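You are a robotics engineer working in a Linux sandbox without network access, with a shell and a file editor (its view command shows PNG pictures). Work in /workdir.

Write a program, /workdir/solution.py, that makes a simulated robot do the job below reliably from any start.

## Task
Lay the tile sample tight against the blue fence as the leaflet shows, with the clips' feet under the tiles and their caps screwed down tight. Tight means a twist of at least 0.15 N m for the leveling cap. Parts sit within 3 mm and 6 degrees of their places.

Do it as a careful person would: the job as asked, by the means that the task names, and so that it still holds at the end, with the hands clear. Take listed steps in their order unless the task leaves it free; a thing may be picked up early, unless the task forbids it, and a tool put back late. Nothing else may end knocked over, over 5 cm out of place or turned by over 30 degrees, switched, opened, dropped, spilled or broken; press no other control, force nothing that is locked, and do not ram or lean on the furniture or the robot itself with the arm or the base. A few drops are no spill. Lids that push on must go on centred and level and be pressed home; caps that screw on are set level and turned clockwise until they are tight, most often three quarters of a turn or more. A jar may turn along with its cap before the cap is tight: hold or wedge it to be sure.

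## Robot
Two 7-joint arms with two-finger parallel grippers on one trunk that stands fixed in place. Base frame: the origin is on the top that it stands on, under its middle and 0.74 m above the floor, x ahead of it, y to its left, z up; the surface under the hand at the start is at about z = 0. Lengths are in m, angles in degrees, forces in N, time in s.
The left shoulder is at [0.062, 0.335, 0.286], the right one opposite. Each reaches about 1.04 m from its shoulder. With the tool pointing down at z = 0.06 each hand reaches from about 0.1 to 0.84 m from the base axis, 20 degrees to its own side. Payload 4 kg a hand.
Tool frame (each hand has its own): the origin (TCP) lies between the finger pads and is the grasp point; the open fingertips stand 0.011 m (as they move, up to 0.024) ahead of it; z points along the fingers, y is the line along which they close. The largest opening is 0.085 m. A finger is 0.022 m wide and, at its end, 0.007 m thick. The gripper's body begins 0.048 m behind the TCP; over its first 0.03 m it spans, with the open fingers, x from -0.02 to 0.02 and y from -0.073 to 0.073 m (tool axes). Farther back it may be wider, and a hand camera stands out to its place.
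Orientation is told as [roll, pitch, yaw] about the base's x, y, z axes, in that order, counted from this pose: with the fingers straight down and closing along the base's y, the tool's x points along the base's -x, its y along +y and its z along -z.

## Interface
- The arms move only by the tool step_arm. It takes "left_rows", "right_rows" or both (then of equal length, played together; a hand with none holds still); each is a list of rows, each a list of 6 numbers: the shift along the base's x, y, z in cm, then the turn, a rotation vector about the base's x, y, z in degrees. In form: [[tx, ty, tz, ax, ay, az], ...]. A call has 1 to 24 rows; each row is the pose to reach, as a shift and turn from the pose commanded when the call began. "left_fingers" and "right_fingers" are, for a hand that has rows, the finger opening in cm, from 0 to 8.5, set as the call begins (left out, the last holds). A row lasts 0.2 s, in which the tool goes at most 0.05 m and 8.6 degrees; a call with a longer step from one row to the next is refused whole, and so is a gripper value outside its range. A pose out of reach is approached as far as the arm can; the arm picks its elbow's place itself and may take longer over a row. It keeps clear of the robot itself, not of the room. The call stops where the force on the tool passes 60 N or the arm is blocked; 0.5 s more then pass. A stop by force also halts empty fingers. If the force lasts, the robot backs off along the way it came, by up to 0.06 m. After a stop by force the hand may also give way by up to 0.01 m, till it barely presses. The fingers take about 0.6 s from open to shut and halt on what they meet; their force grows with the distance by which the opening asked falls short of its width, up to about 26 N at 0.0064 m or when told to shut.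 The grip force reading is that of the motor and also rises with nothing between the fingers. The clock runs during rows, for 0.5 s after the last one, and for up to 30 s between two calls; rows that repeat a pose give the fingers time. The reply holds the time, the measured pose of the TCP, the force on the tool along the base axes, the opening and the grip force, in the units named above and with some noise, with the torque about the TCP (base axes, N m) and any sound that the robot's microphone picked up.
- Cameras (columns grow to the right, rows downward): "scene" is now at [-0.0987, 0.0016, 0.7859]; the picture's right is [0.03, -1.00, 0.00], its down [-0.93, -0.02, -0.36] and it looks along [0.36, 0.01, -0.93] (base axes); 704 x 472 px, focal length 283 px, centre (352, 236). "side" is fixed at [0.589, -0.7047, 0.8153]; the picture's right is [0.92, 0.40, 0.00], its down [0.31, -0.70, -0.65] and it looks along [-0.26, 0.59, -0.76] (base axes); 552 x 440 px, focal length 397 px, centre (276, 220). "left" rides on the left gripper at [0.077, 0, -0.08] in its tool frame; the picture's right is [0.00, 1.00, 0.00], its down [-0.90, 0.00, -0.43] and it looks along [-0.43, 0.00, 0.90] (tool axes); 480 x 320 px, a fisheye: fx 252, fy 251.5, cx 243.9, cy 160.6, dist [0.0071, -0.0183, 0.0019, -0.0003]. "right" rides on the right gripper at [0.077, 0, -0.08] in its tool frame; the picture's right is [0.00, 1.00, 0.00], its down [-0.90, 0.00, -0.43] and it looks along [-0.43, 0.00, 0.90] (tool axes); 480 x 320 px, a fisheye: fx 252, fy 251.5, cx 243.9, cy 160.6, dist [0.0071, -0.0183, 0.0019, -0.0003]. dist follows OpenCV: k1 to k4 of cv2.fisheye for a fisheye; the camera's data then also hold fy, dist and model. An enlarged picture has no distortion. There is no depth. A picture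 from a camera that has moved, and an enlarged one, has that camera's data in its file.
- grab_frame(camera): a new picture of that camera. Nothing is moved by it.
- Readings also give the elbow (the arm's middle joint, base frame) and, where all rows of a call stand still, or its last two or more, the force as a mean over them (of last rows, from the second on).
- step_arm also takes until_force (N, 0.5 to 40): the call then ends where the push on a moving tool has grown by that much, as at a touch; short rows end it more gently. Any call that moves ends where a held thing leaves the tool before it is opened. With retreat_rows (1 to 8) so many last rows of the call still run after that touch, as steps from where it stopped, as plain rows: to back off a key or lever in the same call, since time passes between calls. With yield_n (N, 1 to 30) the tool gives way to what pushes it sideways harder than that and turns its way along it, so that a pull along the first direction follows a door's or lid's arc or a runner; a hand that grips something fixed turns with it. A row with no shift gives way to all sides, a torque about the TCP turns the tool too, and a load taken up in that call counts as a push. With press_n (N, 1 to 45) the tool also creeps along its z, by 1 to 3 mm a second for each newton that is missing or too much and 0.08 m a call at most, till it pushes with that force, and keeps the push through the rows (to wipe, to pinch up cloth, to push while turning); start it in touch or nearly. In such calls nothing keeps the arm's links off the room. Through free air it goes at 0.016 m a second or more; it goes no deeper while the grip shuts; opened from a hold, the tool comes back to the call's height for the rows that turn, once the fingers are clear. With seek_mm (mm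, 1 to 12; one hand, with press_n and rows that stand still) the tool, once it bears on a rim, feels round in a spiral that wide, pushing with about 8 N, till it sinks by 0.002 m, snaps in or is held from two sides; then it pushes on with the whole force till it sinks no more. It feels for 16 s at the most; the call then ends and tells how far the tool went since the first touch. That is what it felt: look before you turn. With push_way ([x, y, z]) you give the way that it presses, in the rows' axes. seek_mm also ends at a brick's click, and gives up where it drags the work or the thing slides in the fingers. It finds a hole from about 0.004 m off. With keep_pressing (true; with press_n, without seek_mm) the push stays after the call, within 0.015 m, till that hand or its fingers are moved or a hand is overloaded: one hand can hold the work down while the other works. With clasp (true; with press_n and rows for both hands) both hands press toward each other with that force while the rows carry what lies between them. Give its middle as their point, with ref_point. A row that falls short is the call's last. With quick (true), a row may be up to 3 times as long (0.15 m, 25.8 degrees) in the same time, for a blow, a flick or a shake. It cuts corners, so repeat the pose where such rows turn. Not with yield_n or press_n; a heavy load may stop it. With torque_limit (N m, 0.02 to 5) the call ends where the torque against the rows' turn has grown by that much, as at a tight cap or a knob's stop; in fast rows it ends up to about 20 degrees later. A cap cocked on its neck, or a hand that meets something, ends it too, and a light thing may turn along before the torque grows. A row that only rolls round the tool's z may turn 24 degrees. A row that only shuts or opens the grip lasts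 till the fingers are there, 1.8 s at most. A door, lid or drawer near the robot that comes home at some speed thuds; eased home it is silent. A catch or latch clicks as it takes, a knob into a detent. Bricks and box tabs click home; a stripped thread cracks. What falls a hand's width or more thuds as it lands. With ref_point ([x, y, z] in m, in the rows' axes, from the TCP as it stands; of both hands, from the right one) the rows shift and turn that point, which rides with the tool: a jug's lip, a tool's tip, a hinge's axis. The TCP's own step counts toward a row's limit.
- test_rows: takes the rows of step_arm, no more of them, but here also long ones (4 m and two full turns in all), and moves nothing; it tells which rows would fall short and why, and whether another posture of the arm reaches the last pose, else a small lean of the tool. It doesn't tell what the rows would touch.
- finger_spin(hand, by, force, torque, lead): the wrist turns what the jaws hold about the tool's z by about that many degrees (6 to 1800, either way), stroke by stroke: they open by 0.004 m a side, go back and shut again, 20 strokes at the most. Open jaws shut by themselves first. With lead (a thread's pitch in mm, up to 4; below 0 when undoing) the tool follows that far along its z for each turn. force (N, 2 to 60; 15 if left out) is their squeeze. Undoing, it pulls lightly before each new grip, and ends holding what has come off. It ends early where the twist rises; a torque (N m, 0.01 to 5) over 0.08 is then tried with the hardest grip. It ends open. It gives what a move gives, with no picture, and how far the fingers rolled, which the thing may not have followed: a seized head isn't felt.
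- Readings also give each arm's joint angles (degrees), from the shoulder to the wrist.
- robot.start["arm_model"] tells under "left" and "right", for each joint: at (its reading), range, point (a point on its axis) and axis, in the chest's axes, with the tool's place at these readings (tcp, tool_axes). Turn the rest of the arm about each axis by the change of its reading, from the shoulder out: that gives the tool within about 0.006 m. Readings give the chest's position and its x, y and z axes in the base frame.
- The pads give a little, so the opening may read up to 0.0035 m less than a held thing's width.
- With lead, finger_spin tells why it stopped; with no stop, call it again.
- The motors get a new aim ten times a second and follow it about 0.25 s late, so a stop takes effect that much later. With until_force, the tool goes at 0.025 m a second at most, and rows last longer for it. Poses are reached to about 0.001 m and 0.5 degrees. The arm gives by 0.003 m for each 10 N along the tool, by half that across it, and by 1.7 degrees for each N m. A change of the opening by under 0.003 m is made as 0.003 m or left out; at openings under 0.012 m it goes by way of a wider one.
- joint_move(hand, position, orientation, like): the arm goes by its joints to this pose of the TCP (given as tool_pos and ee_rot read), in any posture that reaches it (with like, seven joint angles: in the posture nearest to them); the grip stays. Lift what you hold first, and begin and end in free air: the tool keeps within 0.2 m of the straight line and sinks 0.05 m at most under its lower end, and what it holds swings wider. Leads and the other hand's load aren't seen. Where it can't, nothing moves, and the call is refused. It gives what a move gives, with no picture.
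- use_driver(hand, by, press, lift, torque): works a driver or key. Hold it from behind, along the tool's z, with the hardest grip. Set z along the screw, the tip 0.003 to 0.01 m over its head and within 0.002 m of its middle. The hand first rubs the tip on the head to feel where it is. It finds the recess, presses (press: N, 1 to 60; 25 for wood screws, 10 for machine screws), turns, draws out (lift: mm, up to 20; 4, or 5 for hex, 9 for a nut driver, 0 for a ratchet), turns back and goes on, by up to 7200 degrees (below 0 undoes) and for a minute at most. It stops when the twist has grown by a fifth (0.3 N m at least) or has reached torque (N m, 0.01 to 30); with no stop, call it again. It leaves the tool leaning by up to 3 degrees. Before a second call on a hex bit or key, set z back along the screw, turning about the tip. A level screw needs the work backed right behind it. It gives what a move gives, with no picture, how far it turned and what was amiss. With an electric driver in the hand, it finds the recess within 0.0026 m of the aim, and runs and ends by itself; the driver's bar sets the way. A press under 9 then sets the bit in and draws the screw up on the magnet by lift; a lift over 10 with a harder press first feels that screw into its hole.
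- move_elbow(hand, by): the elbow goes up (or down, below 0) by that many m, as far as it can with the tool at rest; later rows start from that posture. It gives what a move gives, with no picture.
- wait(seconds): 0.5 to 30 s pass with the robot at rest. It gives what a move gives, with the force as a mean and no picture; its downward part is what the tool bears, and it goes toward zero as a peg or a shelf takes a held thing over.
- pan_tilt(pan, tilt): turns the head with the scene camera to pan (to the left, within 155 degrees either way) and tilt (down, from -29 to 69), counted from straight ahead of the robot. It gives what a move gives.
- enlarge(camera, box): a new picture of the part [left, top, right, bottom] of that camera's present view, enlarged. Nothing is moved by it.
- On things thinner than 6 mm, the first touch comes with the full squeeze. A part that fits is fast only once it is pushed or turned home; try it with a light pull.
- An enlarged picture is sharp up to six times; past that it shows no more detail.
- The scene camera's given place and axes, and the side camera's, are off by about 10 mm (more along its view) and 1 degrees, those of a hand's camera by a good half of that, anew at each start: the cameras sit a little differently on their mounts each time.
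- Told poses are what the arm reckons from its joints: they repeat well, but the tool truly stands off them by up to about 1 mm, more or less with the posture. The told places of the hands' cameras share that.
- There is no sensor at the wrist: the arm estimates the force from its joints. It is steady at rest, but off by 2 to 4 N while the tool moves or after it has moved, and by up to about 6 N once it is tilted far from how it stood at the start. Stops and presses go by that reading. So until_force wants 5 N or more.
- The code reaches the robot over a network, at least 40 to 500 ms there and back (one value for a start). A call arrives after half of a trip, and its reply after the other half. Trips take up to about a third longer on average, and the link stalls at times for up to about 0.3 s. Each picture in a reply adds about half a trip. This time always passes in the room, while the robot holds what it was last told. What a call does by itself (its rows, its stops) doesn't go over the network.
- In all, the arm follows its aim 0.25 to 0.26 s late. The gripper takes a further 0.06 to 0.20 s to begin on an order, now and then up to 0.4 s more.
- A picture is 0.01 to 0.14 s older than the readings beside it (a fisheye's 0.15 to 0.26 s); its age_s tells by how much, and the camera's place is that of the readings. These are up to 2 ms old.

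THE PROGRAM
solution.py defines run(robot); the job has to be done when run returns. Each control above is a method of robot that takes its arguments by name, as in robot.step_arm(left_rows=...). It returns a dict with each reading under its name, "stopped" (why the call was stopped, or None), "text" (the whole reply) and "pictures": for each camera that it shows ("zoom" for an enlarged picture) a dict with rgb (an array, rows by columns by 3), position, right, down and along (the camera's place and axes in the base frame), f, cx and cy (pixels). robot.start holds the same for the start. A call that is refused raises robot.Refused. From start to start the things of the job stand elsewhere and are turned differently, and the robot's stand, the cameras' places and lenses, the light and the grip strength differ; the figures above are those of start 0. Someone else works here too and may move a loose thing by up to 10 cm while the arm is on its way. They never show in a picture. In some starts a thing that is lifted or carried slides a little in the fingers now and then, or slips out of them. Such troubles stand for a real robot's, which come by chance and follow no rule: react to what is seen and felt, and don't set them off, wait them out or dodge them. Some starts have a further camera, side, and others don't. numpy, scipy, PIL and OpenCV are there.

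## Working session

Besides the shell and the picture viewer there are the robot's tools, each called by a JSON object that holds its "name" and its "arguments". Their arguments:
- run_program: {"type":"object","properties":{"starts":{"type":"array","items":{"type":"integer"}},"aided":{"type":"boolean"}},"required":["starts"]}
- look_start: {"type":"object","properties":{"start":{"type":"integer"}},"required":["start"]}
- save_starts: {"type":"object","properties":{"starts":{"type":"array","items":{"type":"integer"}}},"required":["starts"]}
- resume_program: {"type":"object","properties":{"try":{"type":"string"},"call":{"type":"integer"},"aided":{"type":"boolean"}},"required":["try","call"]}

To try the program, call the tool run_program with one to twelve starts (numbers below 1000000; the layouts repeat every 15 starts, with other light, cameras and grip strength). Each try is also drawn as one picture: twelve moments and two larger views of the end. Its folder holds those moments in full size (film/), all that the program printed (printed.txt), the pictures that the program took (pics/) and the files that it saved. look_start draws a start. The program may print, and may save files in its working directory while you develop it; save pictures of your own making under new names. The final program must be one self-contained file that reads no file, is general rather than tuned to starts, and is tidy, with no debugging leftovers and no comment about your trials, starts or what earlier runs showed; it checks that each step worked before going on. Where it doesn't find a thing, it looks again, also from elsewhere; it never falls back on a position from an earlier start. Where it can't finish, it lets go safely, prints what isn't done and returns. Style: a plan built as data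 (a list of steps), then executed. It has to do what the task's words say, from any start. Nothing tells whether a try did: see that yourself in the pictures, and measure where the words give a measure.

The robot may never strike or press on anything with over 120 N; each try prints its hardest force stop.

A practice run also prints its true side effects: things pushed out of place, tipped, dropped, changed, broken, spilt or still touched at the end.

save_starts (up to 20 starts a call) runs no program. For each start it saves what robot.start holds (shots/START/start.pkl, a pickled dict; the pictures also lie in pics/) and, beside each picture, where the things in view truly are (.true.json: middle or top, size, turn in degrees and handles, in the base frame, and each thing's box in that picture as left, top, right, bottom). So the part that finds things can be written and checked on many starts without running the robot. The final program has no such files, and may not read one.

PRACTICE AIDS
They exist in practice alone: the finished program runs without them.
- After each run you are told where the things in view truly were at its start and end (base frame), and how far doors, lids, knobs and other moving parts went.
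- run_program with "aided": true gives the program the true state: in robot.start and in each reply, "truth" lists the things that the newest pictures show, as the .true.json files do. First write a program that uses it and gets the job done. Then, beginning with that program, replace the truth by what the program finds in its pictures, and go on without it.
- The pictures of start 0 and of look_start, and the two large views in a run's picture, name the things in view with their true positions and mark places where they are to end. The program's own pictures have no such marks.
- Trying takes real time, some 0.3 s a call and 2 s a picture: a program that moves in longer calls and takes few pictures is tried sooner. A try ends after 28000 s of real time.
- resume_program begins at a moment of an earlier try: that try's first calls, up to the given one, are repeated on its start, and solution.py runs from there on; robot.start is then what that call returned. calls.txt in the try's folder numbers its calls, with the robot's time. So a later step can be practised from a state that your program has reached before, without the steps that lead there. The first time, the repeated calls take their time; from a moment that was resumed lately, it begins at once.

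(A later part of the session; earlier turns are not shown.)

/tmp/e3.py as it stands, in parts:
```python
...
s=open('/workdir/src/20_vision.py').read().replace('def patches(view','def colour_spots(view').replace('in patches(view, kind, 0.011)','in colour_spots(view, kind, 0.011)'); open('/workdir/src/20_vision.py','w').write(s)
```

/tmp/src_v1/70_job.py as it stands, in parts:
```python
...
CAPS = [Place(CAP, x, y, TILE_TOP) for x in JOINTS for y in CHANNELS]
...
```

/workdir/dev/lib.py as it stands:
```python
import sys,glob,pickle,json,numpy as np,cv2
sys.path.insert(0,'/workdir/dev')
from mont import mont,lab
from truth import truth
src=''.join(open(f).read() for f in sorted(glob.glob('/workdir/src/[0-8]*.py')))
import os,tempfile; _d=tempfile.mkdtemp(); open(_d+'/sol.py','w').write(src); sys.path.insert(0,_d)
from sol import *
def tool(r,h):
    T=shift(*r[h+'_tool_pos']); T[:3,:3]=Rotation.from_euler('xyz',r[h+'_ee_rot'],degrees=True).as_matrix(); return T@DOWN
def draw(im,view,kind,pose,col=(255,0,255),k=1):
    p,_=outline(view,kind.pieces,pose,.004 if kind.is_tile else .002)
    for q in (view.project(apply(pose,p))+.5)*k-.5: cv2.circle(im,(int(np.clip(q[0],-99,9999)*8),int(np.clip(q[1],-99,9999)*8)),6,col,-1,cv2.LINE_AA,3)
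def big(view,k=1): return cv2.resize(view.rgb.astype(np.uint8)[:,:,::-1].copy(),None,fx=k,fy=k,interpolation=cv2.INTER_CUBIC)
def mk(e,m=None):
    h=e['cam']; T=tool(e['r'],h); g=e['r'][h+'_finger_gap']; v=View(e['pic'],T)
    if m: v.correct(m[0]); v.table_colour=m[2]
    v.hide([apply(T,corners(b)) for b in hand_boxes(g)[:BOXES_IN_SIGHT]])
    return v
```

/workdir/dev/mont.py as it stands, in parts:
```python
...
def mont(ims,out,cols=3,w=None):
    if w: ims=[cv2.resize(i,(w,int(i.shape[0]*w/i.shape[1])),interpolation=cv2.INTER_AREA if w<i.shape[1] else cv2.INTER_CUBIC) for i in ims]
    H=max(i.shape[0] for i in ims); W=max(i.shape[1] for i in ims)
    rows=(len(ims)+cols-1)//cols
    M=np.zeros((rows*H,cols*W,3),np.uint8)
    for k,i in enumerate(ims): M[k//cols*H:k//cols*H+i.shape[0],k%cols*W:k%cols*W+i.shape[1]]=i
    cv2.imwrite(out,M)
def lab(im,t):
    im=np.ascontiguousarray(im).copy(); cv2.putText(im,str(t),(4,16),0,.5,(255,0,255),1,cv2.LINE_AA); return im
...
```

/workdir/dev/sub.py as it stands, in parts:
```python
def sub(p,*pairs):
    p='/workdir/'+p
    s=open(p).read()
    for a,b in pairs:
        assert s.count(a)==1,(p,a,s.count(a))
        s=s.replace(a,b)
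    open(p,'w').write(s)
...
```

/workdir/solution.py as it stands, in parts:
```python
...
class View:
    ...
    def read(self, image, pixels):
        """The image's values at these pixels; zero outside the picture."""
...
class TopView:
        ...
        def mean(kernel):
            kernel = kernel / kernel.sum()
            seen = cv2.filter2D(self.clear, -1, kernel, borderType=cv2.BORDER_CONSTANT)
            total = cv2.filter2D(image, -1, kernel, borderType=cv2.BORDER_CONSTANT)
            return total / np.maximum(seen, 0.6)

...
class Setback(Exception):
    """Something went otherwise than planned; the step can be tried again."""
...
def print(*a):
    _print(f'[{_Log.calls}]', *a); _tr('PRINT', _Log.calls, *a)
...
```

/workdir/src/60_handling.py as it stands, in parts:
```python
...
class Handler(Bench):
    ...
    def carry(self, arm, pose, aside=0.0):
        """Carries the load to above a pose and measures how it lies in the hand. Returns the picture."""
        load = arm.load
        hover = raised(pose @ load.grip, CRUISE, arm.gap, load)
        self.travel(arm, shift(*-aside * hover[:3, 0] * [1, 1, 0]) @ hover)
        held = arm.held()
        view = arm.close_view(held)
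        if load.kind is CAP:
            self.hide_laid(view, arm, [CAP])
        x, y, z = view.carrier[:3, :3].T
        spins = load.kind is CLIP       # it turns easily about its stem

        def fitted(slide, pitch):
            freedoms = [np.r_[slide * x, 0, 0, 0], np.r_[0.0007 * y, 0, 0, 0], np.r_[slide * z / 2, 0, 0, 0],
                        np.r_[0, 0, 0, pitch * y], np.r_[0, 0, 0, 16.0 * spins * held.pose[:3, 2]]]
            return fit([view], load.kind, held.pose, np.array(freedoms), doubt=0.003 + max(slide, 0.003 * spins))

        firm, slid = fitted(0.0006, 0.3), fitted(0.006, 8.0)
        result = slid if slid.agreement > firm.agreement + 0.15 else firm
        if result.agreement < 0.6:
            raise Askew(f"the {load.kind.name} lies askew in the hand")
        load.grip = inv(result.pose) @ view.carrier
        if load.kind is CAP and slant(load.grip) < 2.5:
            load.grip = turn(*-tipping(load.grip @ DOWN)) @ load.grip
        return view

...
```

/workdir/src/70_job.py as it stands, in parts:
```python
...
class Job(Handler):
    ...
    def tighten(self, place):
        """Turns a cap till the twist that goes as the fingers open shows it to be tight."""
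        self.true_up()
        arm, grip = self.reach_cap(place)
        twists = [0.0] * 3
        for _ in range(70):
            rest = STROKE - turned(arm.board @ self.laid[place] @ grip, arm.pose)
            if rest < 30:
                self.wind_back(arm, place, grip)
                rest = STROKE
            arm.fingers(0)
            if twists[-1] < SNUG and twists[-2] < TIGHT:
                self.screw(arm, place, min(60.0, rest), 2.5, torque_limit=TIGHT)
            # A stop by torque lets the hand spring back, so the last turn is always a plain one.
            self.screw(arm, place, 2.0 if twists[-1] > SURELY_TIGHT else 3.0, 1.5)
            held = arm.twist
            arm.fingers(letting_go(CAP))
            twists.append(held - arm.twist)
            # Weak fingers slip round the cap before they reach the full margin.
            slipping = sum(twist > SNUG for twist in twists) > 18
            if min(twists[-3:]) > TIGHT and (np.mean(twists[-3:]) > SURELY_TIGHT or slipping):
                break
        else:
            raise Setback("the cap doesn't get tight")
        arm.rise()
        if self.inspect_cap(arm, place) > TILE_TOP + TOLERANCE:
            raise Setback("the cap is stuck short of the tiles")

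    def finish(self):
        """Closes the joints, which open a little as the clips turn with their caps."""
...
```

View /workdir/v/a.png

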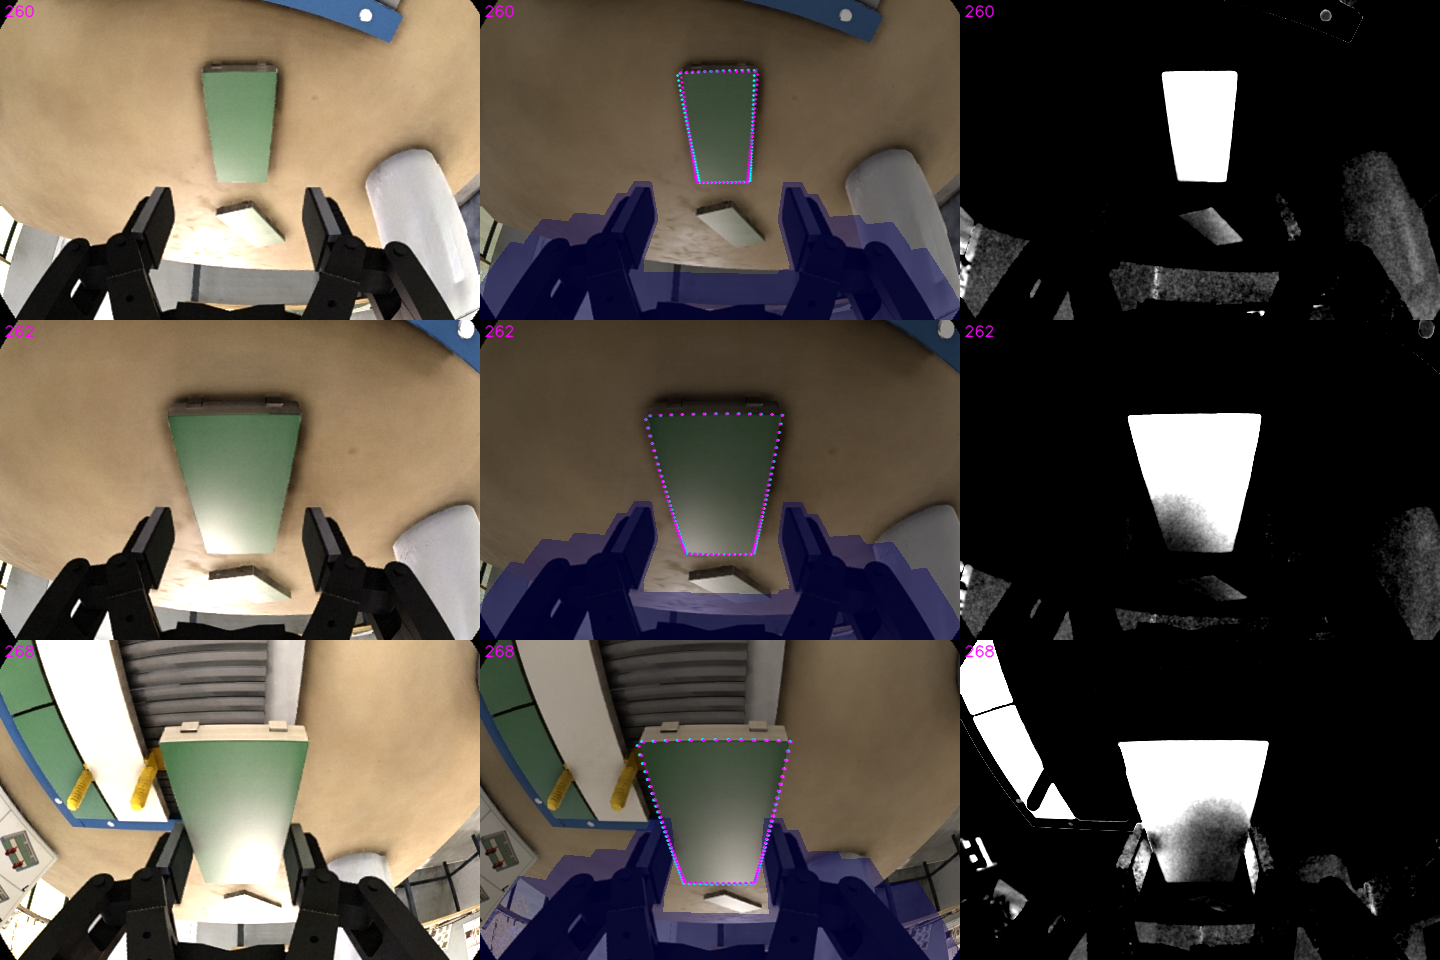

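```bash
cd /workdir && cat > /tmp/e.py <<'E'
import sys; sys.path.insert(0,'/workdir/dev')
from sub import sub
sub('src/60_handling.py',('''        result = slid if slid.agreement > firm.agreement + 0.15 else firm
''','''        result = firm if firm.agreement >= max(0.6, slid.agreement - 0.15) else slid
'''))
E
python3 /tmp/e.py && ./build.sh final && cat > /tmp/lint.py <<'E'
import ast,collections,builtins,re,symtable
src=open('/workdir/solution.py').read(); t=ast.parse(src)
uses=collections.Counter()
for n in ast.walk(t):
    if isinstance(n,ast.Name) and isinstance(n.ctx,ast.Load): uses[n.id]+=1
    if isinstance(n,ast.Attribute) and isinstance(n.ctx,ast.Load): uses[n.attr]+=1
defs=[]
for n in ast.walk(t):
    if isinstance(n,(ast.FunctionDef,ast.ClassDef)): defs.append(n.name)
    if isinstance(n,ast.Name) and isinstance(n.ctx,ast.Store): defs.append(n.id)
    if isinstance(n,ast.Attribute) and isinstance(n.ctx,ast.Store): defs.append(n.attr)
    if isinstance(n,(ast.Import,ast.ImportFrom)): defs+=[a.asname or a.name for a in n.names]
print('unused',sorted({d for d in defs if not uses[d] and not d.startswith('__')}))
for f in ast.walk(t):
    if isinstance(f,ast.FunctionDef):
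        loads={n.id for n in ast.walk(f) if isinstance(n,ast.Name) and isinstance(n.ctx,ast.Load)}
        st={n.id for n in ast.walk(f) if isinstance(n,ast.Name) and isinstance(n.ctx,ast.Store)}|{a.arg for a in f.args.args}
        u=st-loads-{'_','self'}
        if u: print('local unused',f.name,u)
top=set(dir(builtins))|{s.get_name() for s in symtable.symtable(src,'s','exec').get_symbols() if s.is_assigned() or s.is_imported()}
def walk(s):
    for x in s.get_symbols():
        if x.is_global() and x.get_name() not in top: print('undefined',s.get_name(),x.get_name())
    for c in s.get_children(): walk(c)
walk(symtable.symtable(src,'s','exec'))
print('long',[i for i,l in enumerate(src.split('\n'),1) if len(l)>120], len(src.split('\n')))
E
python3 /tmp/lint.py; grep -n -i -E "open\(|pickle|truth|debug|trial|earlier|start [0-9]|todo|print\(" solution.py; grep -n "#" solution.py | cut -c1-170
```

```text
unused ['_']
long [] 2430
2390:    """Does the steps in their order. After a setback it puts things right, which may undo earlier steps."""
2401:            print(f'Setback in "{step.text}": {setback}.')
2410:    print(f"Giving up: {reason}.")
2411:    print("Not done: " + "; ".join(step.text for step in steps_left(job)) + ".")
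2429:        print("The sample is laid and its caps are tight.")
25:# ---------------------------------------------------------------------------------------- poses
90:DOWN = np.diag([-1.0, 1.0, -1.0, 1.0])      # the tool pointing down, closing along y
93:# --------------------------------------------------------------------------------------- shapes
129:    size: tuple             # extent along its x, y and z
130:    pieces: list            # convex bodies whose outline shows in its colour
131:    cloud: np.ndarray       # points on it, to keep the hand clear of it
132:    width: float            # what the fingers read when they hold it
133:    opening: float          # how far the fingers open to take it
134:    grip_height: float      # where the middle of the pads should lie
135:    collar: float           # the fingertips stay above this height
136:    period: float           # the turn about z after which it looks the same
137:    veiled: tuple = ()      # (low corner, high corner) of a region that other things hide
168:GREEN = tile_kind("green", 0.125, 0.122)        # spacer lugs stand out at its ends
184:# What shows of a clip between two tiles, and of one with a tile on one side only.
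194:    drift: np.ndarray = None        # its velocity, if it is still rolling or creeping on
195:    time: float = 0.0               # the moment at which it then has this pose
222:# The board, in its own frame.
244:# The sample as the leaflet shows it, in the order of laying.
252:THREAD_START = 0.035        # the height of a cap's underside where its thread takes
255:# The leaflet, in a frame under the middle of its lower edge, with x pointing out from its face.
288:# --------------------------------------------------------------------------------------- vision
522:        # The glaze is even, so its edge is the first marked change on the way out.
551:    agreement: float = 0.0      # share of the outline in sight that lies on an edge
552:    in_sight: float = 0.0       # share of the outline that is in sight
604:            result.agreement = 0.0      # the long sides alone don't tell where a tile is
845:# ------------------------------------------------------------------------- reach and obstacles
851:CRUISE = 0.072          # a hand and its load travel no lower than this
852:HOVER = CRUISE + 0.012  # from here a hand looks at a part before taking it
853:ABOVE_ALL = 0.31        # nothing on or near the table is as tall
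942:    grip: np.ndarray        # the tool's pose in the part's frame
1020:# ---------------------------------------------------------------------------------------- paths
1100:    # In a tight spot, grow trees of free paths out from both ends till they meet.
1119:# ----------------------------------------------------------------------------------------- arms
1135:        self.aim = self.pose                    # the pose last commanded
1138:        self.mount = np.eye(4)                  # the camera's error of mounting
1140:        self.board = None                       # the board's pose as this arm reckons it
1142:        self.dropped = None                     # a part that slipped out, about where it did
1144:        self.way_out = UP                       # how the hand leaves the spot where it is
1191:        # The joints stick a little, so only half of a small gap between aim and pose is to be trusted.
1222:            self.bear(way * 0.0008)       # the force reading wanders, so a touch has to repeat
1294:# ---------------------------------------------------------------------------- the robot's bench
1296:# A point of the board to look at, the tool's height and the angle of the last joint.
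1337:        self.leaflet = self.table = None        # in the board's frame
1338:        self.loose = []                         # the parts that are yet to be laid
1339:        self.laid = {}                          # place -> its part's pose in the board's frame
1340:        self.missing = []                       # parts to look for, in the poses last known
1359:    # Getting about
1423:    # Looking
1616:# --------------------------------------------------------------------------- taking and carrying
1618:STROKE = 230.0              # one turn of the wrist on a cap
1619:STAND_OFF = 0.006           # fingers that are to push a tile come down this far from it
1620:PUSHING_GAPS = (WIDE_OPEN, 0.020)       # for a tile's long side and for its end
1621:CLIP_RUN = 0.024            # a clip is set down this far out from its place
1622:LYING = 100.0               # how far a clip or cap on its side is tipped
1623:SAFE_LEAN = {CLIP: 14.0, CAP: 25.0}     # let go at this lean, it rights itself
1624:TIME_TO_GRIP = 4.0          # seconds from the last look at a part till the fingers have it
1625:MOST_LEAN = 48.0            # of the tool, as it sets a part down
1627:# Where a toppled part can be pinched: a point, the width there, and whether along the part's axis.
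1637:    pose: np.ndarray        # of the tool, in the part's frame
1765:    direct: bool            # whether the part can go to its place in this grip
1924:        closing = hold[:3, 1]       # along this line the fingers have centred it
1950:        spins = load.kind is CLIP       # it turns easily about its stem
1970:        beyond = 0.004 if arm.load.kind.is_tile else 0.001      # a tile's height in the hand shows less well
1989:        runs = spread(0, 0.12 * (kind is CLIP and lean(rest) > 45), 0.03)       # on its side it may creep on
2048:# -------------------------------------------------------------------------------------- the job
2050:GENTLE, FIRM = 0.0025, 0.013        # how far a push aims past the place of a loose and of a clamped tile
2051:SEATED = 0.001                      # a tile counts as tight against the fence within this
2052:JOINT_PLAY = 0.0003                 # and within this much more for each joint between
2054:OVER_STEM = BED_TOP + CLIP.size[2] + 0.004 - THREAD_START       # a cap this far above its thread clears the stem
2055:NEARLY_DOWN = TILE_TOP + 0.002      # caps are run down to here before any is tightened
2056:SNUG, TIGHT, SURELY_TIGHT = 0.10, 0.15, 0.25        # N m, as the arm feels them
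2058:# The shifts across its channel and the turns with which a clip is tried, with a new look at it before each round.
2069:        self.done = []          # the steps that are done and still hold
2083:    # Tiles
2160:    # Clips
2164:            return      # tiles on both sides hold it in its place
2186:                    arm.release(letting_go(CLIP))       # so that it stands flat
2214:    # Caps
2220:        stops = 0       # the torque reading wanders, so a stop has to repeat
2283:        if before[2, 3] - arm.pose[2, 3] > 0.0003:      # the thread has taken
2292:        arm.play(path[::-1] + [home, home], arm.aim)        # the cap may have drawn the hand off its aim
2307:            # A stop by torque lets the hand spring back, so the last turn is always a plain one.
2312:            # Weak fingers slip round the cap before they reach the full margin.
2328:    # Setbacks
2353:# ------------------------------------------------------------------------------------- the plan
2377:MOST_SETBACKS = 8       # in one step
```

```bash
cd /workdir && cat > /tmp/e.py <<'E'
import sys; sys.path.insert(0,'/workdir/dev')
from sub import sub
sub('src/70_job.py',('''            raise Setback("the cap is stuck short of the tiles")
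''','''            raise Setback("the cap is stuck short of the tiles")
        print(f"Cap {CAPS.index(place) + 1} is down and holds a twist of {np.mean(twists[-3:]):.2f} N m.")
'''))
E
python3 /tmp/e.py && ./build.sh final && python3 /tmp/lint.py && rm -rf /tmp/src_v7 && cp -r src /tmp/src_v7 && md5sum solution.py
```

```text
unused ['_']
long [] 2431
9114de4e2b99a46ab77419aa45479513  solution.py
```

{"name": "run_program", "arguments": {"starts": [300,301,302,303,304]}}

```text
start 300: the program ran to its end; ended at 1422 s after 907 calls; force stops 0; side effects: none; picture: runs/047_start300/film.png
truly, at the start (base frame, m): short green floor tile middle [0.076, 0.124, 0.005], turned -130.0 degrees; short green floor tile middle [0.235, 0.364, 0.005], turned -106.0 degrees; short green floor tile middle [0.362, 0.198, 0.005], turned -61.0 degrees; short green floor tile middle [0.378, 0.374, 0.005], turned -70.0 degrees; long cream floor tile middle [0.493, 0.304, 0.005], turned -97.0 degrees; leveling clip middle [0.07, -0.129, 0.023], turned 156.0 degrees; leveling clip middle [0.216, -0.241, 0.023], turned -148.0 degrees; leveling clip middle [0.333, -0.413, 0.023], turned -95.0 degrees; leveling clip middle [0.337, -0.501, 0.023], turned -113.0 degrees; leveling cap middle [0.331, -0.273, 0.014], turned -64.0 degrees; leveling cap middle [0.25, -0.322, 0.014], turned 96.0 degrees; leveling cap middle [0.358, -0.362, 0.014], turned -165.0 degrees; leveling cap middle [0.433, -0.493, 0.014], turned 101.0 degrees; tile leaflet middle [0.561, -0.084, 0.133], turned -86.0 degrees
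truly, at the end (base frame, m): short green floor tile middle [0.258, 0.013, 0.02], turned -90.0 degrees; short green floor tile middle [0.258, -0.112, 0.02], turned 90.0 degrees; short green floor tile middle [0.363, -0.112, 0.02], turned -90.0 degrees; short green floor tile middle [0.363, 0.013, 0.02], turned 90.0 degrees; long cream floor tile middle [0.311, -0.05, 0.02], turned 90.0 degrees; leveling clip middle [0.337, 0.013, 0.036], turned -91.0 degrees; leveling clip middle [0.284, 0.012, 0.036], turned -92.0 degrees; leveling clip middle [0.285, -0.113, 0.036], turned -92.0 degrees; leveling clip middle [0.337, -0.113, 0.036], turned -90.0 degrees; leveling cap middle [0.284, 0.012, 0.039], turned 174.0 degrees; leveling cap middle [0.285, -0.113, 0.039], turned 119.0 degrees; leveling cap middle [0.337, -0.113, 0.039], turned 15.0 degrees; leveling cap middle [0.337, 0.013, 0.039], turned -67.0 degrees
Setback in "lay green tile 1 of the first row": the green tile has slid too far in the hand.
Setback in "lay green tile 1 of the last row": the green tile has slid too far in the hand.
Cap 1 is down and holds a twist of 0.29 N m.
Cap 2 is down and holds a twist of 0.32 N m.
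Cap 3 is down and holds a twist of 0.31 N m.
Cap 4 is down and holds a twist of 0.34 N m.
The sample is laid and its caps are tight.

start 301: the program ran to its end; ended at 1510 s after 867 calls; force stops 0; side effects: none; picture: runs/047_start301/film.png
truly, at the start (base frame, m): short green floor tile middle [0.161, 0.368, 0.005], turned -107.0 degrees; short green floor tile middle [0.168, 0.567, 0.005], turned -8.0 degrees; short green floor tile middle [0.287, 0.42, 0.005], turned -143.0 degrees; short green floor tile middle [0.332, 0.593, 0.005], turned -83.0 degrees; long cream floor tile middle [0.417, 0.481, 0.005], turned -94.0 degrees; leveling clip middle [0.179, -0.042, 0.023], turned 144.0 degrees; leveling clip middle [0.079, -0.011, 0.023], turned -159.0 degrees; leveling clip middle [0.269, -0.192, 0.023], turned 0.0 degrees; leveling clip middle [0.151, -0.266, 0.023], turned -96.0 degrees; leveling cap middle [0.325, -0.054, 0.014], turned 151.0 degrees; leveling cap middle [0.256, -0.139, 0.014], turned 88.0 degrees; leveling cap middle [0.359, -0.209, 0.014], turned 51.0 degrees; leveling cap middle [0.433, -0.138, 0.014], turned 73.0 degrees; tile leaflet middle [0.588, 0.123, 0.133], turned -84.0 degrees
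truly, at the end (base frame, m): short green floor tile middle [0.258, 0.088, 0.02], turned 89.0 degrees; short green floor tile middle [0.257, 0.213, 0.02], turned -90.0 degrees; short green floor tile middle [0.363, 0.088, 0.02], turned 90.0 degrees; short green floor tile middle [0.363, 0.213, 0.02], turned -90.0 degrees; long cream floor tile middle [0.311, 0.15, 0.02], turned -90.0 degrees; leveling clip middle [0.337, 0.212, 0.036], turned 88.0 degrees; leveling clip middle [0.285, 0.087, 0.036], turned -93.0 degrees; leveling clip middle [0.337, 0.087, 0.036], turned 89.0 degrees; leveling clip middle [0.284, 0.213, 0.036], turned -93.0 degrees; leveling cap middle [0.337, 0.212, 0.039], turned -140.0 degrees; leveling cap middle [0.285, 0.087, 0.039], turned -66.0 degrees; leveling cap middle [0.284, 0.213, 0.039], turned -114.0 degrees; leveling cap middle [0.337, 0.087, 0.039], turned -111.0 degrees
Setback in "lay green tile 1 of the first row": the green tile has slid too far in the hand.
Cap 1 is down and holds a twist of 0.26 N m.
Cap 2 is down and holds a twist of 0.28 N m.
Cap 3 is down and holds a twist of 0.28 N m.
Cap 4 is down and holds a twist of 0.29 N m.
The sample is laid and its caps are tight.

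start 302: the program ran to its end; ended at 1479 s after 889 calls; force stops 0; side effects: none; picture: runs/047_start302/film.png
truly, at the start (base frame, m): short green floor tile middle [0.457, 0.493, 0.005], turned 106.0 degrees; short green floor tile middle [0.612, 0.577, 0.005], turned -66.0 degrees; short green floor tile middle [0.577, 0.4, 0.005], turned -144.0 degrees; short green floor tile middle [0.825, 0.489, 0.005], turned 122.0 degrees; long cream floor tile middle [0.764, 0.276, 0.005], turned 95.0 degrees; leveling clip middle [0.14, 0.218, 0.023], turned -94.0 degrees; leveling clip middle [0.169, 0.012, 0.023], turned -14.0 degrees; leveling clip middle [0.103, -0.029, 0.023], turned 123.0 degrees; leveling clip middle [0.053, -0.131, 0.023], turned -76.0 degrees; leveling cap middle [0.251, -0.051, 0.014], turned -11.0 degrees; leveling cap middle [0.291, -0.19, 0.014], turned 159.0 degrees; leveling cap middle [0.189, -0.124, 0.014], turned 115.0 degrees; leveling cap middle [0.166, -0.272, 0.014], turned -32.0 degrees; tile leaflet middle [0.568, -0.004, 0.133], turned -140.0 degrees
truly, at the end (base frame, m): short green floor tile middle [0.478, 0.177, 0.02], turned -135.0 degrees; short green floor tile middle [0.403, 0.251, 0.02], turned 45.0 degrees; short green floor tile middle [0.39, 0.088, 0.02], turned -135.0 degrees; short green floor tile middle [0.315, 0.162, 0.02], turned 45.0 degrees; long cream floor tile middle [0.396, 0.169, 0.02], turned -135.0 degrees; leveling clip middle [0.422, 0.233, 0.036], turned 45.0 degrees; leveling clip middle [0.46, 0.196, 0.036], turned 45.0 degrees; leveling clip middle [0.334, 0.144, 0.036], turned -137.0 degrees; leveling clip middle [0.372, 0.107, 0.036], turned 45.0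 degrees; leveling cap middle [0.46, 0.196, 0.039], turned 137.0 degrees; leveling cap middle [0.422, 0.233, 0.039], turned 23.0 degrees; leveling cap middle [0.372, 0.107, 0.039], turned -55.0 degrees; leveling cap middle [0.334, 0.144, 0.039], turned 82.0 degrees; shirt leaflet middle [0.609, -0.819, 0.133], turned 135.0 degrees
Cap 1 is down and holds a twist of 0.32 N m.
Cap 2 is down and holds a twist of 0.36 N m.
Cap 3 is down and holds a twist of 0.26 N m.
Cap 4 is down and holds a twist of 0.34 N m.
The sample is laid and its caps are tight.

start 303: the program ran to its end; ended at 1689 s after 934 calls; force stops 0; side effects: none; picture: runs/047_start303/film.png
truly, at the start (base frame, m): short green floor tile middle [0.13, -0.006, 0.005], turned 152.0 degrees; short green floor tile middle [0.049, 0.174, 0.005], turned -135.0 degrees; short green floor tile middle [0.305, -0.021, 0.005], turned -86.0 degrees; short green floor tile middle [0.198, 0.134, 0.005], turned -84.0 degrees; long cream floor tile middle [0.42, 0.069, 0.005], turned -92.0 degrees; leveling clip middle [0.173, -0.45, 0.023], turned -94.0 degrees; leveling clip middle [0.191, -0.545, 0.023], turned -35.0 degrees; leveling clip middle [0.111, -0.615, 0.023], turned -162.0 degrees; leveling clip middle [0.342, -0.75, 0.023], turned 63.0 degrees; leveling cap middle [0.338, -0.471, 0.014], turned -35.0 degrees; leveling cap middle [0.276, -0.492, 0.014], turned -104.0 degrees; leveling cap middle [0.383, -0.566, 0.014], turned 149.0 degrees; leveling cap middle [0.406, -0.709, 0.014], turned 36.0 degrees; tile leaflet middle [0.59, -0.281, 0.133], turned -96.0 degrees
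truly, at the end (base frame, m): short green floor tile middle [0.363, -0.312, 0.02], turned -90.0 degrees; short green floor tile middle [0.258, -0.314, 0.02], turned 90.0 degrees; short green floor tile middle [0.363, -0.187, 0.02], turned -90.0 degrees; short green floor tile middle [0.258, -0.189, 0.02], turned -90.0 degrees; long cream floor tile middle [0.311, -0.25, 0.02], turned 90.0 degrees; leveling clip middle [0.284, -0.188, 0.036], turned -91.0 degrees; leveling clip middle [0.337, -0.312, 0.036], turned 89.0 degrees; leveling clip middle [0.337, -0.188, 0.036], turned -92.0 degrees; leveling clip middle [0.285, -0.313, 0.036], turned 88.0 degrees; leveling cap middle [0.337, -0.312, 0.039], turned 157.0 degrees; leveling cap middle [0.285, -0.313, 0.039], turned 29.0 degrees; leveling cap middle [0.337, -0.188, 0.039], turned 10.0 degrees; leveling cap middle [0.285, -0.188, 0.039], turned -83.0 degrees
Cap 1 is down and holds a twist of 0.27 N m.
Cap 2 is down and holds a twist of 0.30 N m.
Cap 3 is down and holds a twist of 0.28 N m.
Cap 4 is down and holds a twist of 0.34 N m.
The sample is laid and its caps are tight.

start 304: the program ran to its end; ended at 1389 s after 886 calls; force stops 0; side effects: none; picture: runs/047_start304/film.png
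truly, at the start (base frame, m): short green floor tile middle [0.184, 0.232, 0.005], turned 62.0 degrees; short green floor tile middle [0.205, 0.374, 0.005], turned 9.0 degrees; short green floor tile middle [0.346, 0.187, 0.005], turned -116.0 degrees; short green floor tile middle [0.349, 0.38, 0.005], turned -83.0 degrees; long cream floor tile middle [0.493, 0.334, 0.005], turned 78.0 degrees; leveling clip middle [0.275, -0.267, 0.023], turned 59.0 degrees; leveling clip middle [0.273, -0.364, 0.023], turned -101.0 degrees; leveling clip middle [0.172, -0.409, 0.023], turned -115.0 degrees; leveling clip middle [0.303, -0.487, 0.023], turned 123.0 degrees; leveling cap middle [0.361, -0.277, 0.014], turned -35.0 degrees; leveling cap middle [0.162, -0.276, 0.014], turned 1.0 degrees; leveling cap middle [0.477, -0.39, 0.014], turned -144.0 degrees; leveling cap middle [0.358, -0.388, 0.014], turned 29.0 degrees; tile leaflet middle [0.557, -0.097, 0.133], turned -102.0 degrees
truly, at the end (base frame, m): short green floor tile middle [0.258, 0.013, 0.02], turned 90.0 degrees; short green floor tile middle [0.258, -0.112, 0.02], turned -90.0 degrees; short green floor tile middle [0.363, 0.013, 0.02], turned 90.0 degrees; short green floor tile middle [0.363, -0.112, 0.02], turned 90.0 degrees; long cream floor tile middle [0.311, -0.05, 0.02], turned -90.0 degrees; leveling clip middle [0.284, 0.012, 0.036], turned 87.0 degrees; leveling clip middle [0.337, -0.113, 0.036], turned -90.0 degrees; leveling clip middle [0.284, -0.113, 0.036], turned -93.0 degrees; leveling clip middle [0.337, 0.013, 0.036], turned -91.0 degrees; leveling cap middle [0.337, -0.113, 0.039], turned 159.0 degrees; leveling cap middle [0.284, -0.113, 0.039], turned 36.0 degrees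; leveling cap middle [0.337, 0.013, 0.039], turned 74.0 degrees; leveling cap middle [0.284, 0.012, 0.039], turned -129.0 degrees
Setback in "lay green tile 2 of the first row": the green tile has slid too far in the hand.
Cap 1 is down and holds a twist of 0.29 N m.
Cap 2 is down and holds a twist of 0.31 N m.
Cap 3 is down and holds a twist of 0.28 N m.
Cap 4 is down and holds a twist of 0.32 N m.
The sample is laid and its caps are tight.
```

```bash
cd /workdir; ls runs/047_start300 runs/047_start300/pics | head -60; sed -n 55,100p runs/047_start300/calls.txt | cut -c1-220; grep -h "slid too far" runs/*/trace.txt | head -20
```

```text
runs/047_start300:
calls.txt
film
film.png
pics
printed.txt
solution.py

runs/047_start300/pics:
000_left.json
000_left.png
000_right.json
000_right.png
000_scene.json
000_scene.png
000_side.json
000_side.png
010_scene.json
010_scene.png
011_zoom.json
011_zoom.png
015_left.json
015_left.png
019_left.json
019_left.png
023_left.json
023_left.png
026_left.json
026_left.png
030_left.json
030_left.png
034_left.json
034_left.png
037_left.json
037_left.png
045_right.json
045_right.png
048_right.json
048_right.png
052_right.json
052_right.png
055_right.json
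055_right.png
059_right.json
059_right.png
063_right.json
063_right.png
066_right.json
066_right.png
072_scene.json
072_scene.png
073_zoom.json
073_zoom.png
077_left.json
077_left.png
080_left.json
080_left.png
088_left.json
088_left.png
094_left.json
55 86.8 s move_elbow
56 86.9 s test_rows
57 92.4 s step_arm
58 93.5 s pan_tilt
59 93.6 s grab_frame
60 93.7 s enlarge
61 99.6 s test_rows
62 102.2 s step_arm
63 102.3 s grab_frame
64 105.2 s step_arm
65 105.3 s grab_frame
66 106.5 s step_arm
67 108.4 s step_arm
68 110.0 s step_arm
69 110.7 s test_rows
70 116.1 s step_arm
71 118.0 s step_arm
72 118.1 s grab_frame
73 120.5 s move_elbow
74 121.3 s test_rows
75 126.6 s step_arm
76 127.4 s step_arm
77 127.5 s grab_frame
78 129.0 s step_arm
79 131.7 s step_arm
80 132.7 s step_arm
81 134.4 s step_arm
82 134.6 s test_rows
83 135.5 s step_arm
84 135.6 s grab_frame
85 138.2 s step_arm
86 138.3 s grab_frame
87 139.6 s step_arm
88 141.3 s step_arm
89 142.9 s step_arm
90 143.3 s test_rows
91 148.7 s step_arm
92 149.9 s step_arm
93 150.0 s grab_frame
94 151.5 s step_arm
95 153.3 s step_arm
96 154.1 s step_arm
97 155.3 s step_arm
98 156.3 s step_arm
99 157.7 s step_arm
100 157.8 s test_rows
PRINT 77 Setback in "lay a green tile against the fence": the green tile has slid too far in the hand.
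PRINT 104 Setback in "lay green tile 2 of the first row": the green tile has slid too far in the hand.
PRINT 77 Setback in "lay green tile 1 of the first row": the green tile has slid too far in the hand.
```

View /workdir/runs/047_start300/film.png

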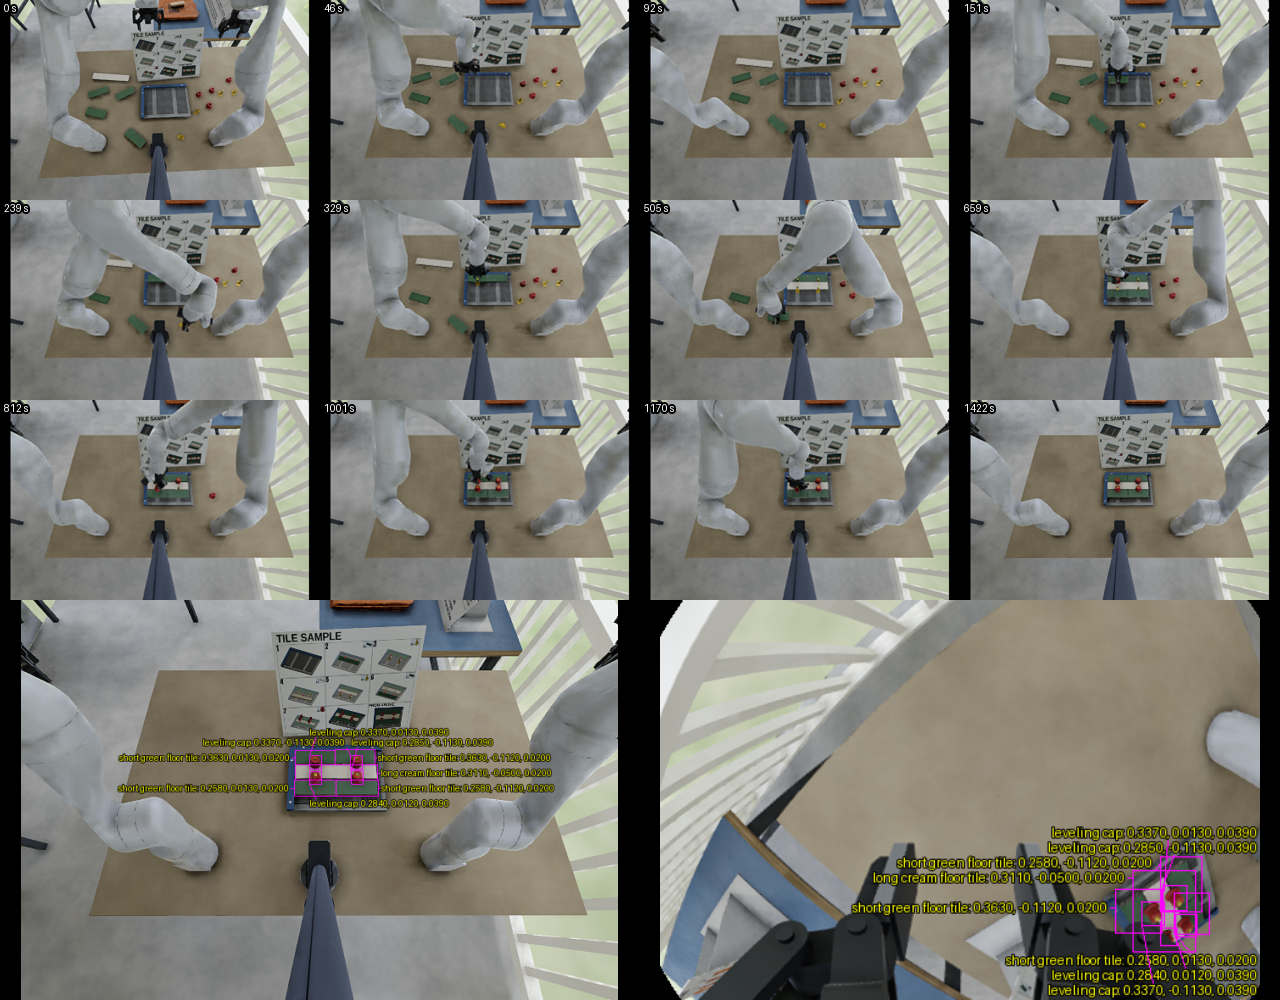

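```bash
cd /workdir && for f in $(grep -l "slid too far" runs/*/trace.txt); do echo $f; grep -B9 "slid too far" $f | cut -c1-200 | sed 's/q \[.*\]//'; done; cat > /tmp/m.py <<'E'
import sys; sys.path.insert(0,'/workdir/dev')
from lib import *
import glob
ims=[]
for r in ('047_start300','047_start301','047_start304'):
    fs=[f for f in sorted(glob.glob(f'/workdir/runs/{r}/pics/*.png')) if 70<int(os.path.basename(f)[:3])<150 and ('left' in f or 'right' in f)][:8]
    ims+=[lab(cv2.imread(f),r[-3:]+' '+os.path.basename(f)) for f in fs]
mont(ims,'/workdir/v/a.png',4,360)
E
python3 /tmp/m.py
```

```text
runs/033_start11/trace.txt
71 119s L lay_tile>fetch>take>lower>bear 3 {'until_force': 6.0} [0.3358, 0.4666, 0.0221] [0.2, 0.0, -81.5] F [0.2, 0.1, -1.0] Tz -0.18 g 0.0672   
72 121s L lay_tile>fetch>take>fingers 1 {'left_fingers': 0} [0.3356, 0.4666, 0.0221] [0.1, 0.0, -81.5] F [-1.1, -0.9, -0.5] Tz -0.15 g 0.0497   
73 122s L lay_tile>fetch>take>rise>glide>follow 5  [0.3357, 0.4662, 0.0942] [0.2, 0.0, -81.5] F [0.2, -0.1, -3.4] Tz 0.05 g 0.0497   
75 128s L lay_tile>carry>travel>follow 24  [0.3465, 0.1585, 0.0943] [0.3, -0.1, 110.6] F [-0.5, 0.8, -2.5] Tz -0.13 g 0.0497   
76 130s L lay_tile>carry>travel>follow 4  [0.3472, 0.108, 0.0941] [0.2, -0.1, 90.2] F [1.2, 0.9, -2.9] Tz -0.15 g 0.0497   
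77 grab_frame lay_tile>carry>close_view>picture {'camera': 'left'}
    fit green tile agree 1.00 sight 0.77 moved [-0.4, -0.2, -0.4] [-0.1, -0.0, 0.0] err [-0.2, 0.1, -0.4] yaw -0.0 tilt 0.0/0
    fit green tile agree 1.00 sight 0.78 moved [-0.4, 0.2, -1.7] [0.1, 0.0, -0.0] err [-0.2, 0.5, -1.7] yaw -0.0 tilt 0.2/0
   laid [] loose [('gr', [0.202, 0.476, 0.005]), ('cr', [0.419, 0.428, 0.005]), ('gr', [0.085, 0.152, 0.005]), ('gr', [0.254, 0.307, 0.005]), ('cl', [0.328, -0.302, 0.023]), ('cl', [0.318, -0.385, 0.0
PRINT 77 Setback in "lay a green tile against the fence": the green tile has slid too far in the hand.
runs/039_start30/trace.txt
    fit green tile agree 1.00 sight 1.00 moved [-0.0, -0.1, 0.0] [0.0, 0.0, 0.1] err [-0.7, -0.4, 0.0] yaw 0.1 tilt 0.0/0
99 157s L lay_tile>fetch>take>lower>bear 3 {'until_force': 6.0} [0.3607, 0.1975, 0.0223] [0.2, -0.2, 118.7] F [0.5, -1.1, 1.8] Tz 0.1 g 0.0672   
100 159s L lay_tile>fetch>take>fingers 1 {'left_fingers': 0} [0.3612, 0.1976, 0.0226] [0.1, -0.2, 119.2] F [0.3, -0.6, 1.1] Tz 0.08 g 0.0497   
101 161s L lay_tile>fetch>take>rise>glide>follow 5  [0.3613, 0.1973, 0.0946] [0.1, -0.2, 119.2] F [-1.3, -1.7, -1.9] Tz 0.04 g 0.0497   
103 164s L lay_tile>carry>travel>follow 9  [0.3472, -0.1157, 0.0938] [0.2, 0.1, 89.7] F [0.4, 0.0, -1.1] Tz -0.05 g 0.0497   
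104 grab_frame lay_tile>carry>close_view>picture {'camera': 'left'}
    fit green tile agree 0.81 sight 0.77 moved [-0.3, 0.3, -0.1] [-0.1, 0.0, 0.0] err [-0.1, 0.3, -0.6] yaw 1.1 tilt 0.4/0
    fit green tile agree 0.81 sight 0.77 moved [-0.1, 0.1, 0.4] [-1.0, 0.0, 0.0] err [0.1, 0.1, -0.1] yaw 1.1 tilt 1.3/0
   laid [('gr', [-0.5, -0.1, 0.0], -0.3)] loose [('cr', [0.491, 0.304, 0.005]), ('gr', [0.235, 0.364, 0.005]), ('gr', [0.077, 0.125, 0.005]), ('cl', [0.332, -0.412, 0.023]), ('cl', [0.337, -0.5, 0.023
PRINT 104 Setback in "lay green tile 2 of the first row": the green tile has slid too far in the hand.
runs/040_start48/trace.txt
71 127s R lay_tile>fetch>take>lower>bear 3 {'until_force': 6.0} [0.3062, -0.021, 0.022] [-0.1, -0.1, 94.5] F [0.4, 0.5, 2.1] Tz 0.11 g 0.0672   
72 129s R lay_tile>fetch>take>fingers 1 {'right_fingers': 0} [0.3061, -0.0209, 0.0223] [0.0, -0.1, 94.5] F [0.8, 1.1, 1.9] Tz 0.09 g 0.05   
73 131s R lay_tile>fetch>take>rise>glide>follow 5  [0.3064, -0.021, 0.0942] [0.0, -0.2, 94.5] F [0.0, 2.0, -1.1] Tz 0.07 g 0.05   
75 137s R lay_tile>carry>travel>follow 24  [0.3796, -0.1616, 0.0945] [-0.1, 0.0, -103.1] F [-0.6, 0.4, 0.8] Tz -0.02 g 0.05   
76 139s R lay_tile>carry>travel>follow 3  [0.3484, -0.1904, 0.0947] [0.0, -0.1, -89.8] F [0.1, 1.3, 0.7] Tz 0.09 g 0.05   
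77 grab_frame lay_tile>carry>close_view>picture {'camera': 'right'}
    fit green tile agree 0.98 sight 0.62 moved [-0.3, -0.3, -0.1] [-0.0, -0.0, -0.0] err [-0.9, 1.2, 0.3] yaw 0.2 tilt 0.0/0
    fit green tile agree 0.98 sight 0.64 moved [-0.3, -0.6, -1.1] [-0.5, -0.0, -0.0] err [-0.9, 0.9, -0.7] yaw 0.2 tilt 0.5/0
   laid [] loose [('gr', [0.131, -0.006, 0.005]), ('cr', [0.421, 0.07, 0.005]), ('gr', [0.049, 0.175, 0.005]), ('gr', [0.197, 0.135, 0.005]), ('ca', [0.384, -0.564, 0.014]), ('ca', [0.339, -0.47, 0.01
PRINT 77 Setback in "lay green tile 1 of the first row": the green tile has slid too far in the hand.
```

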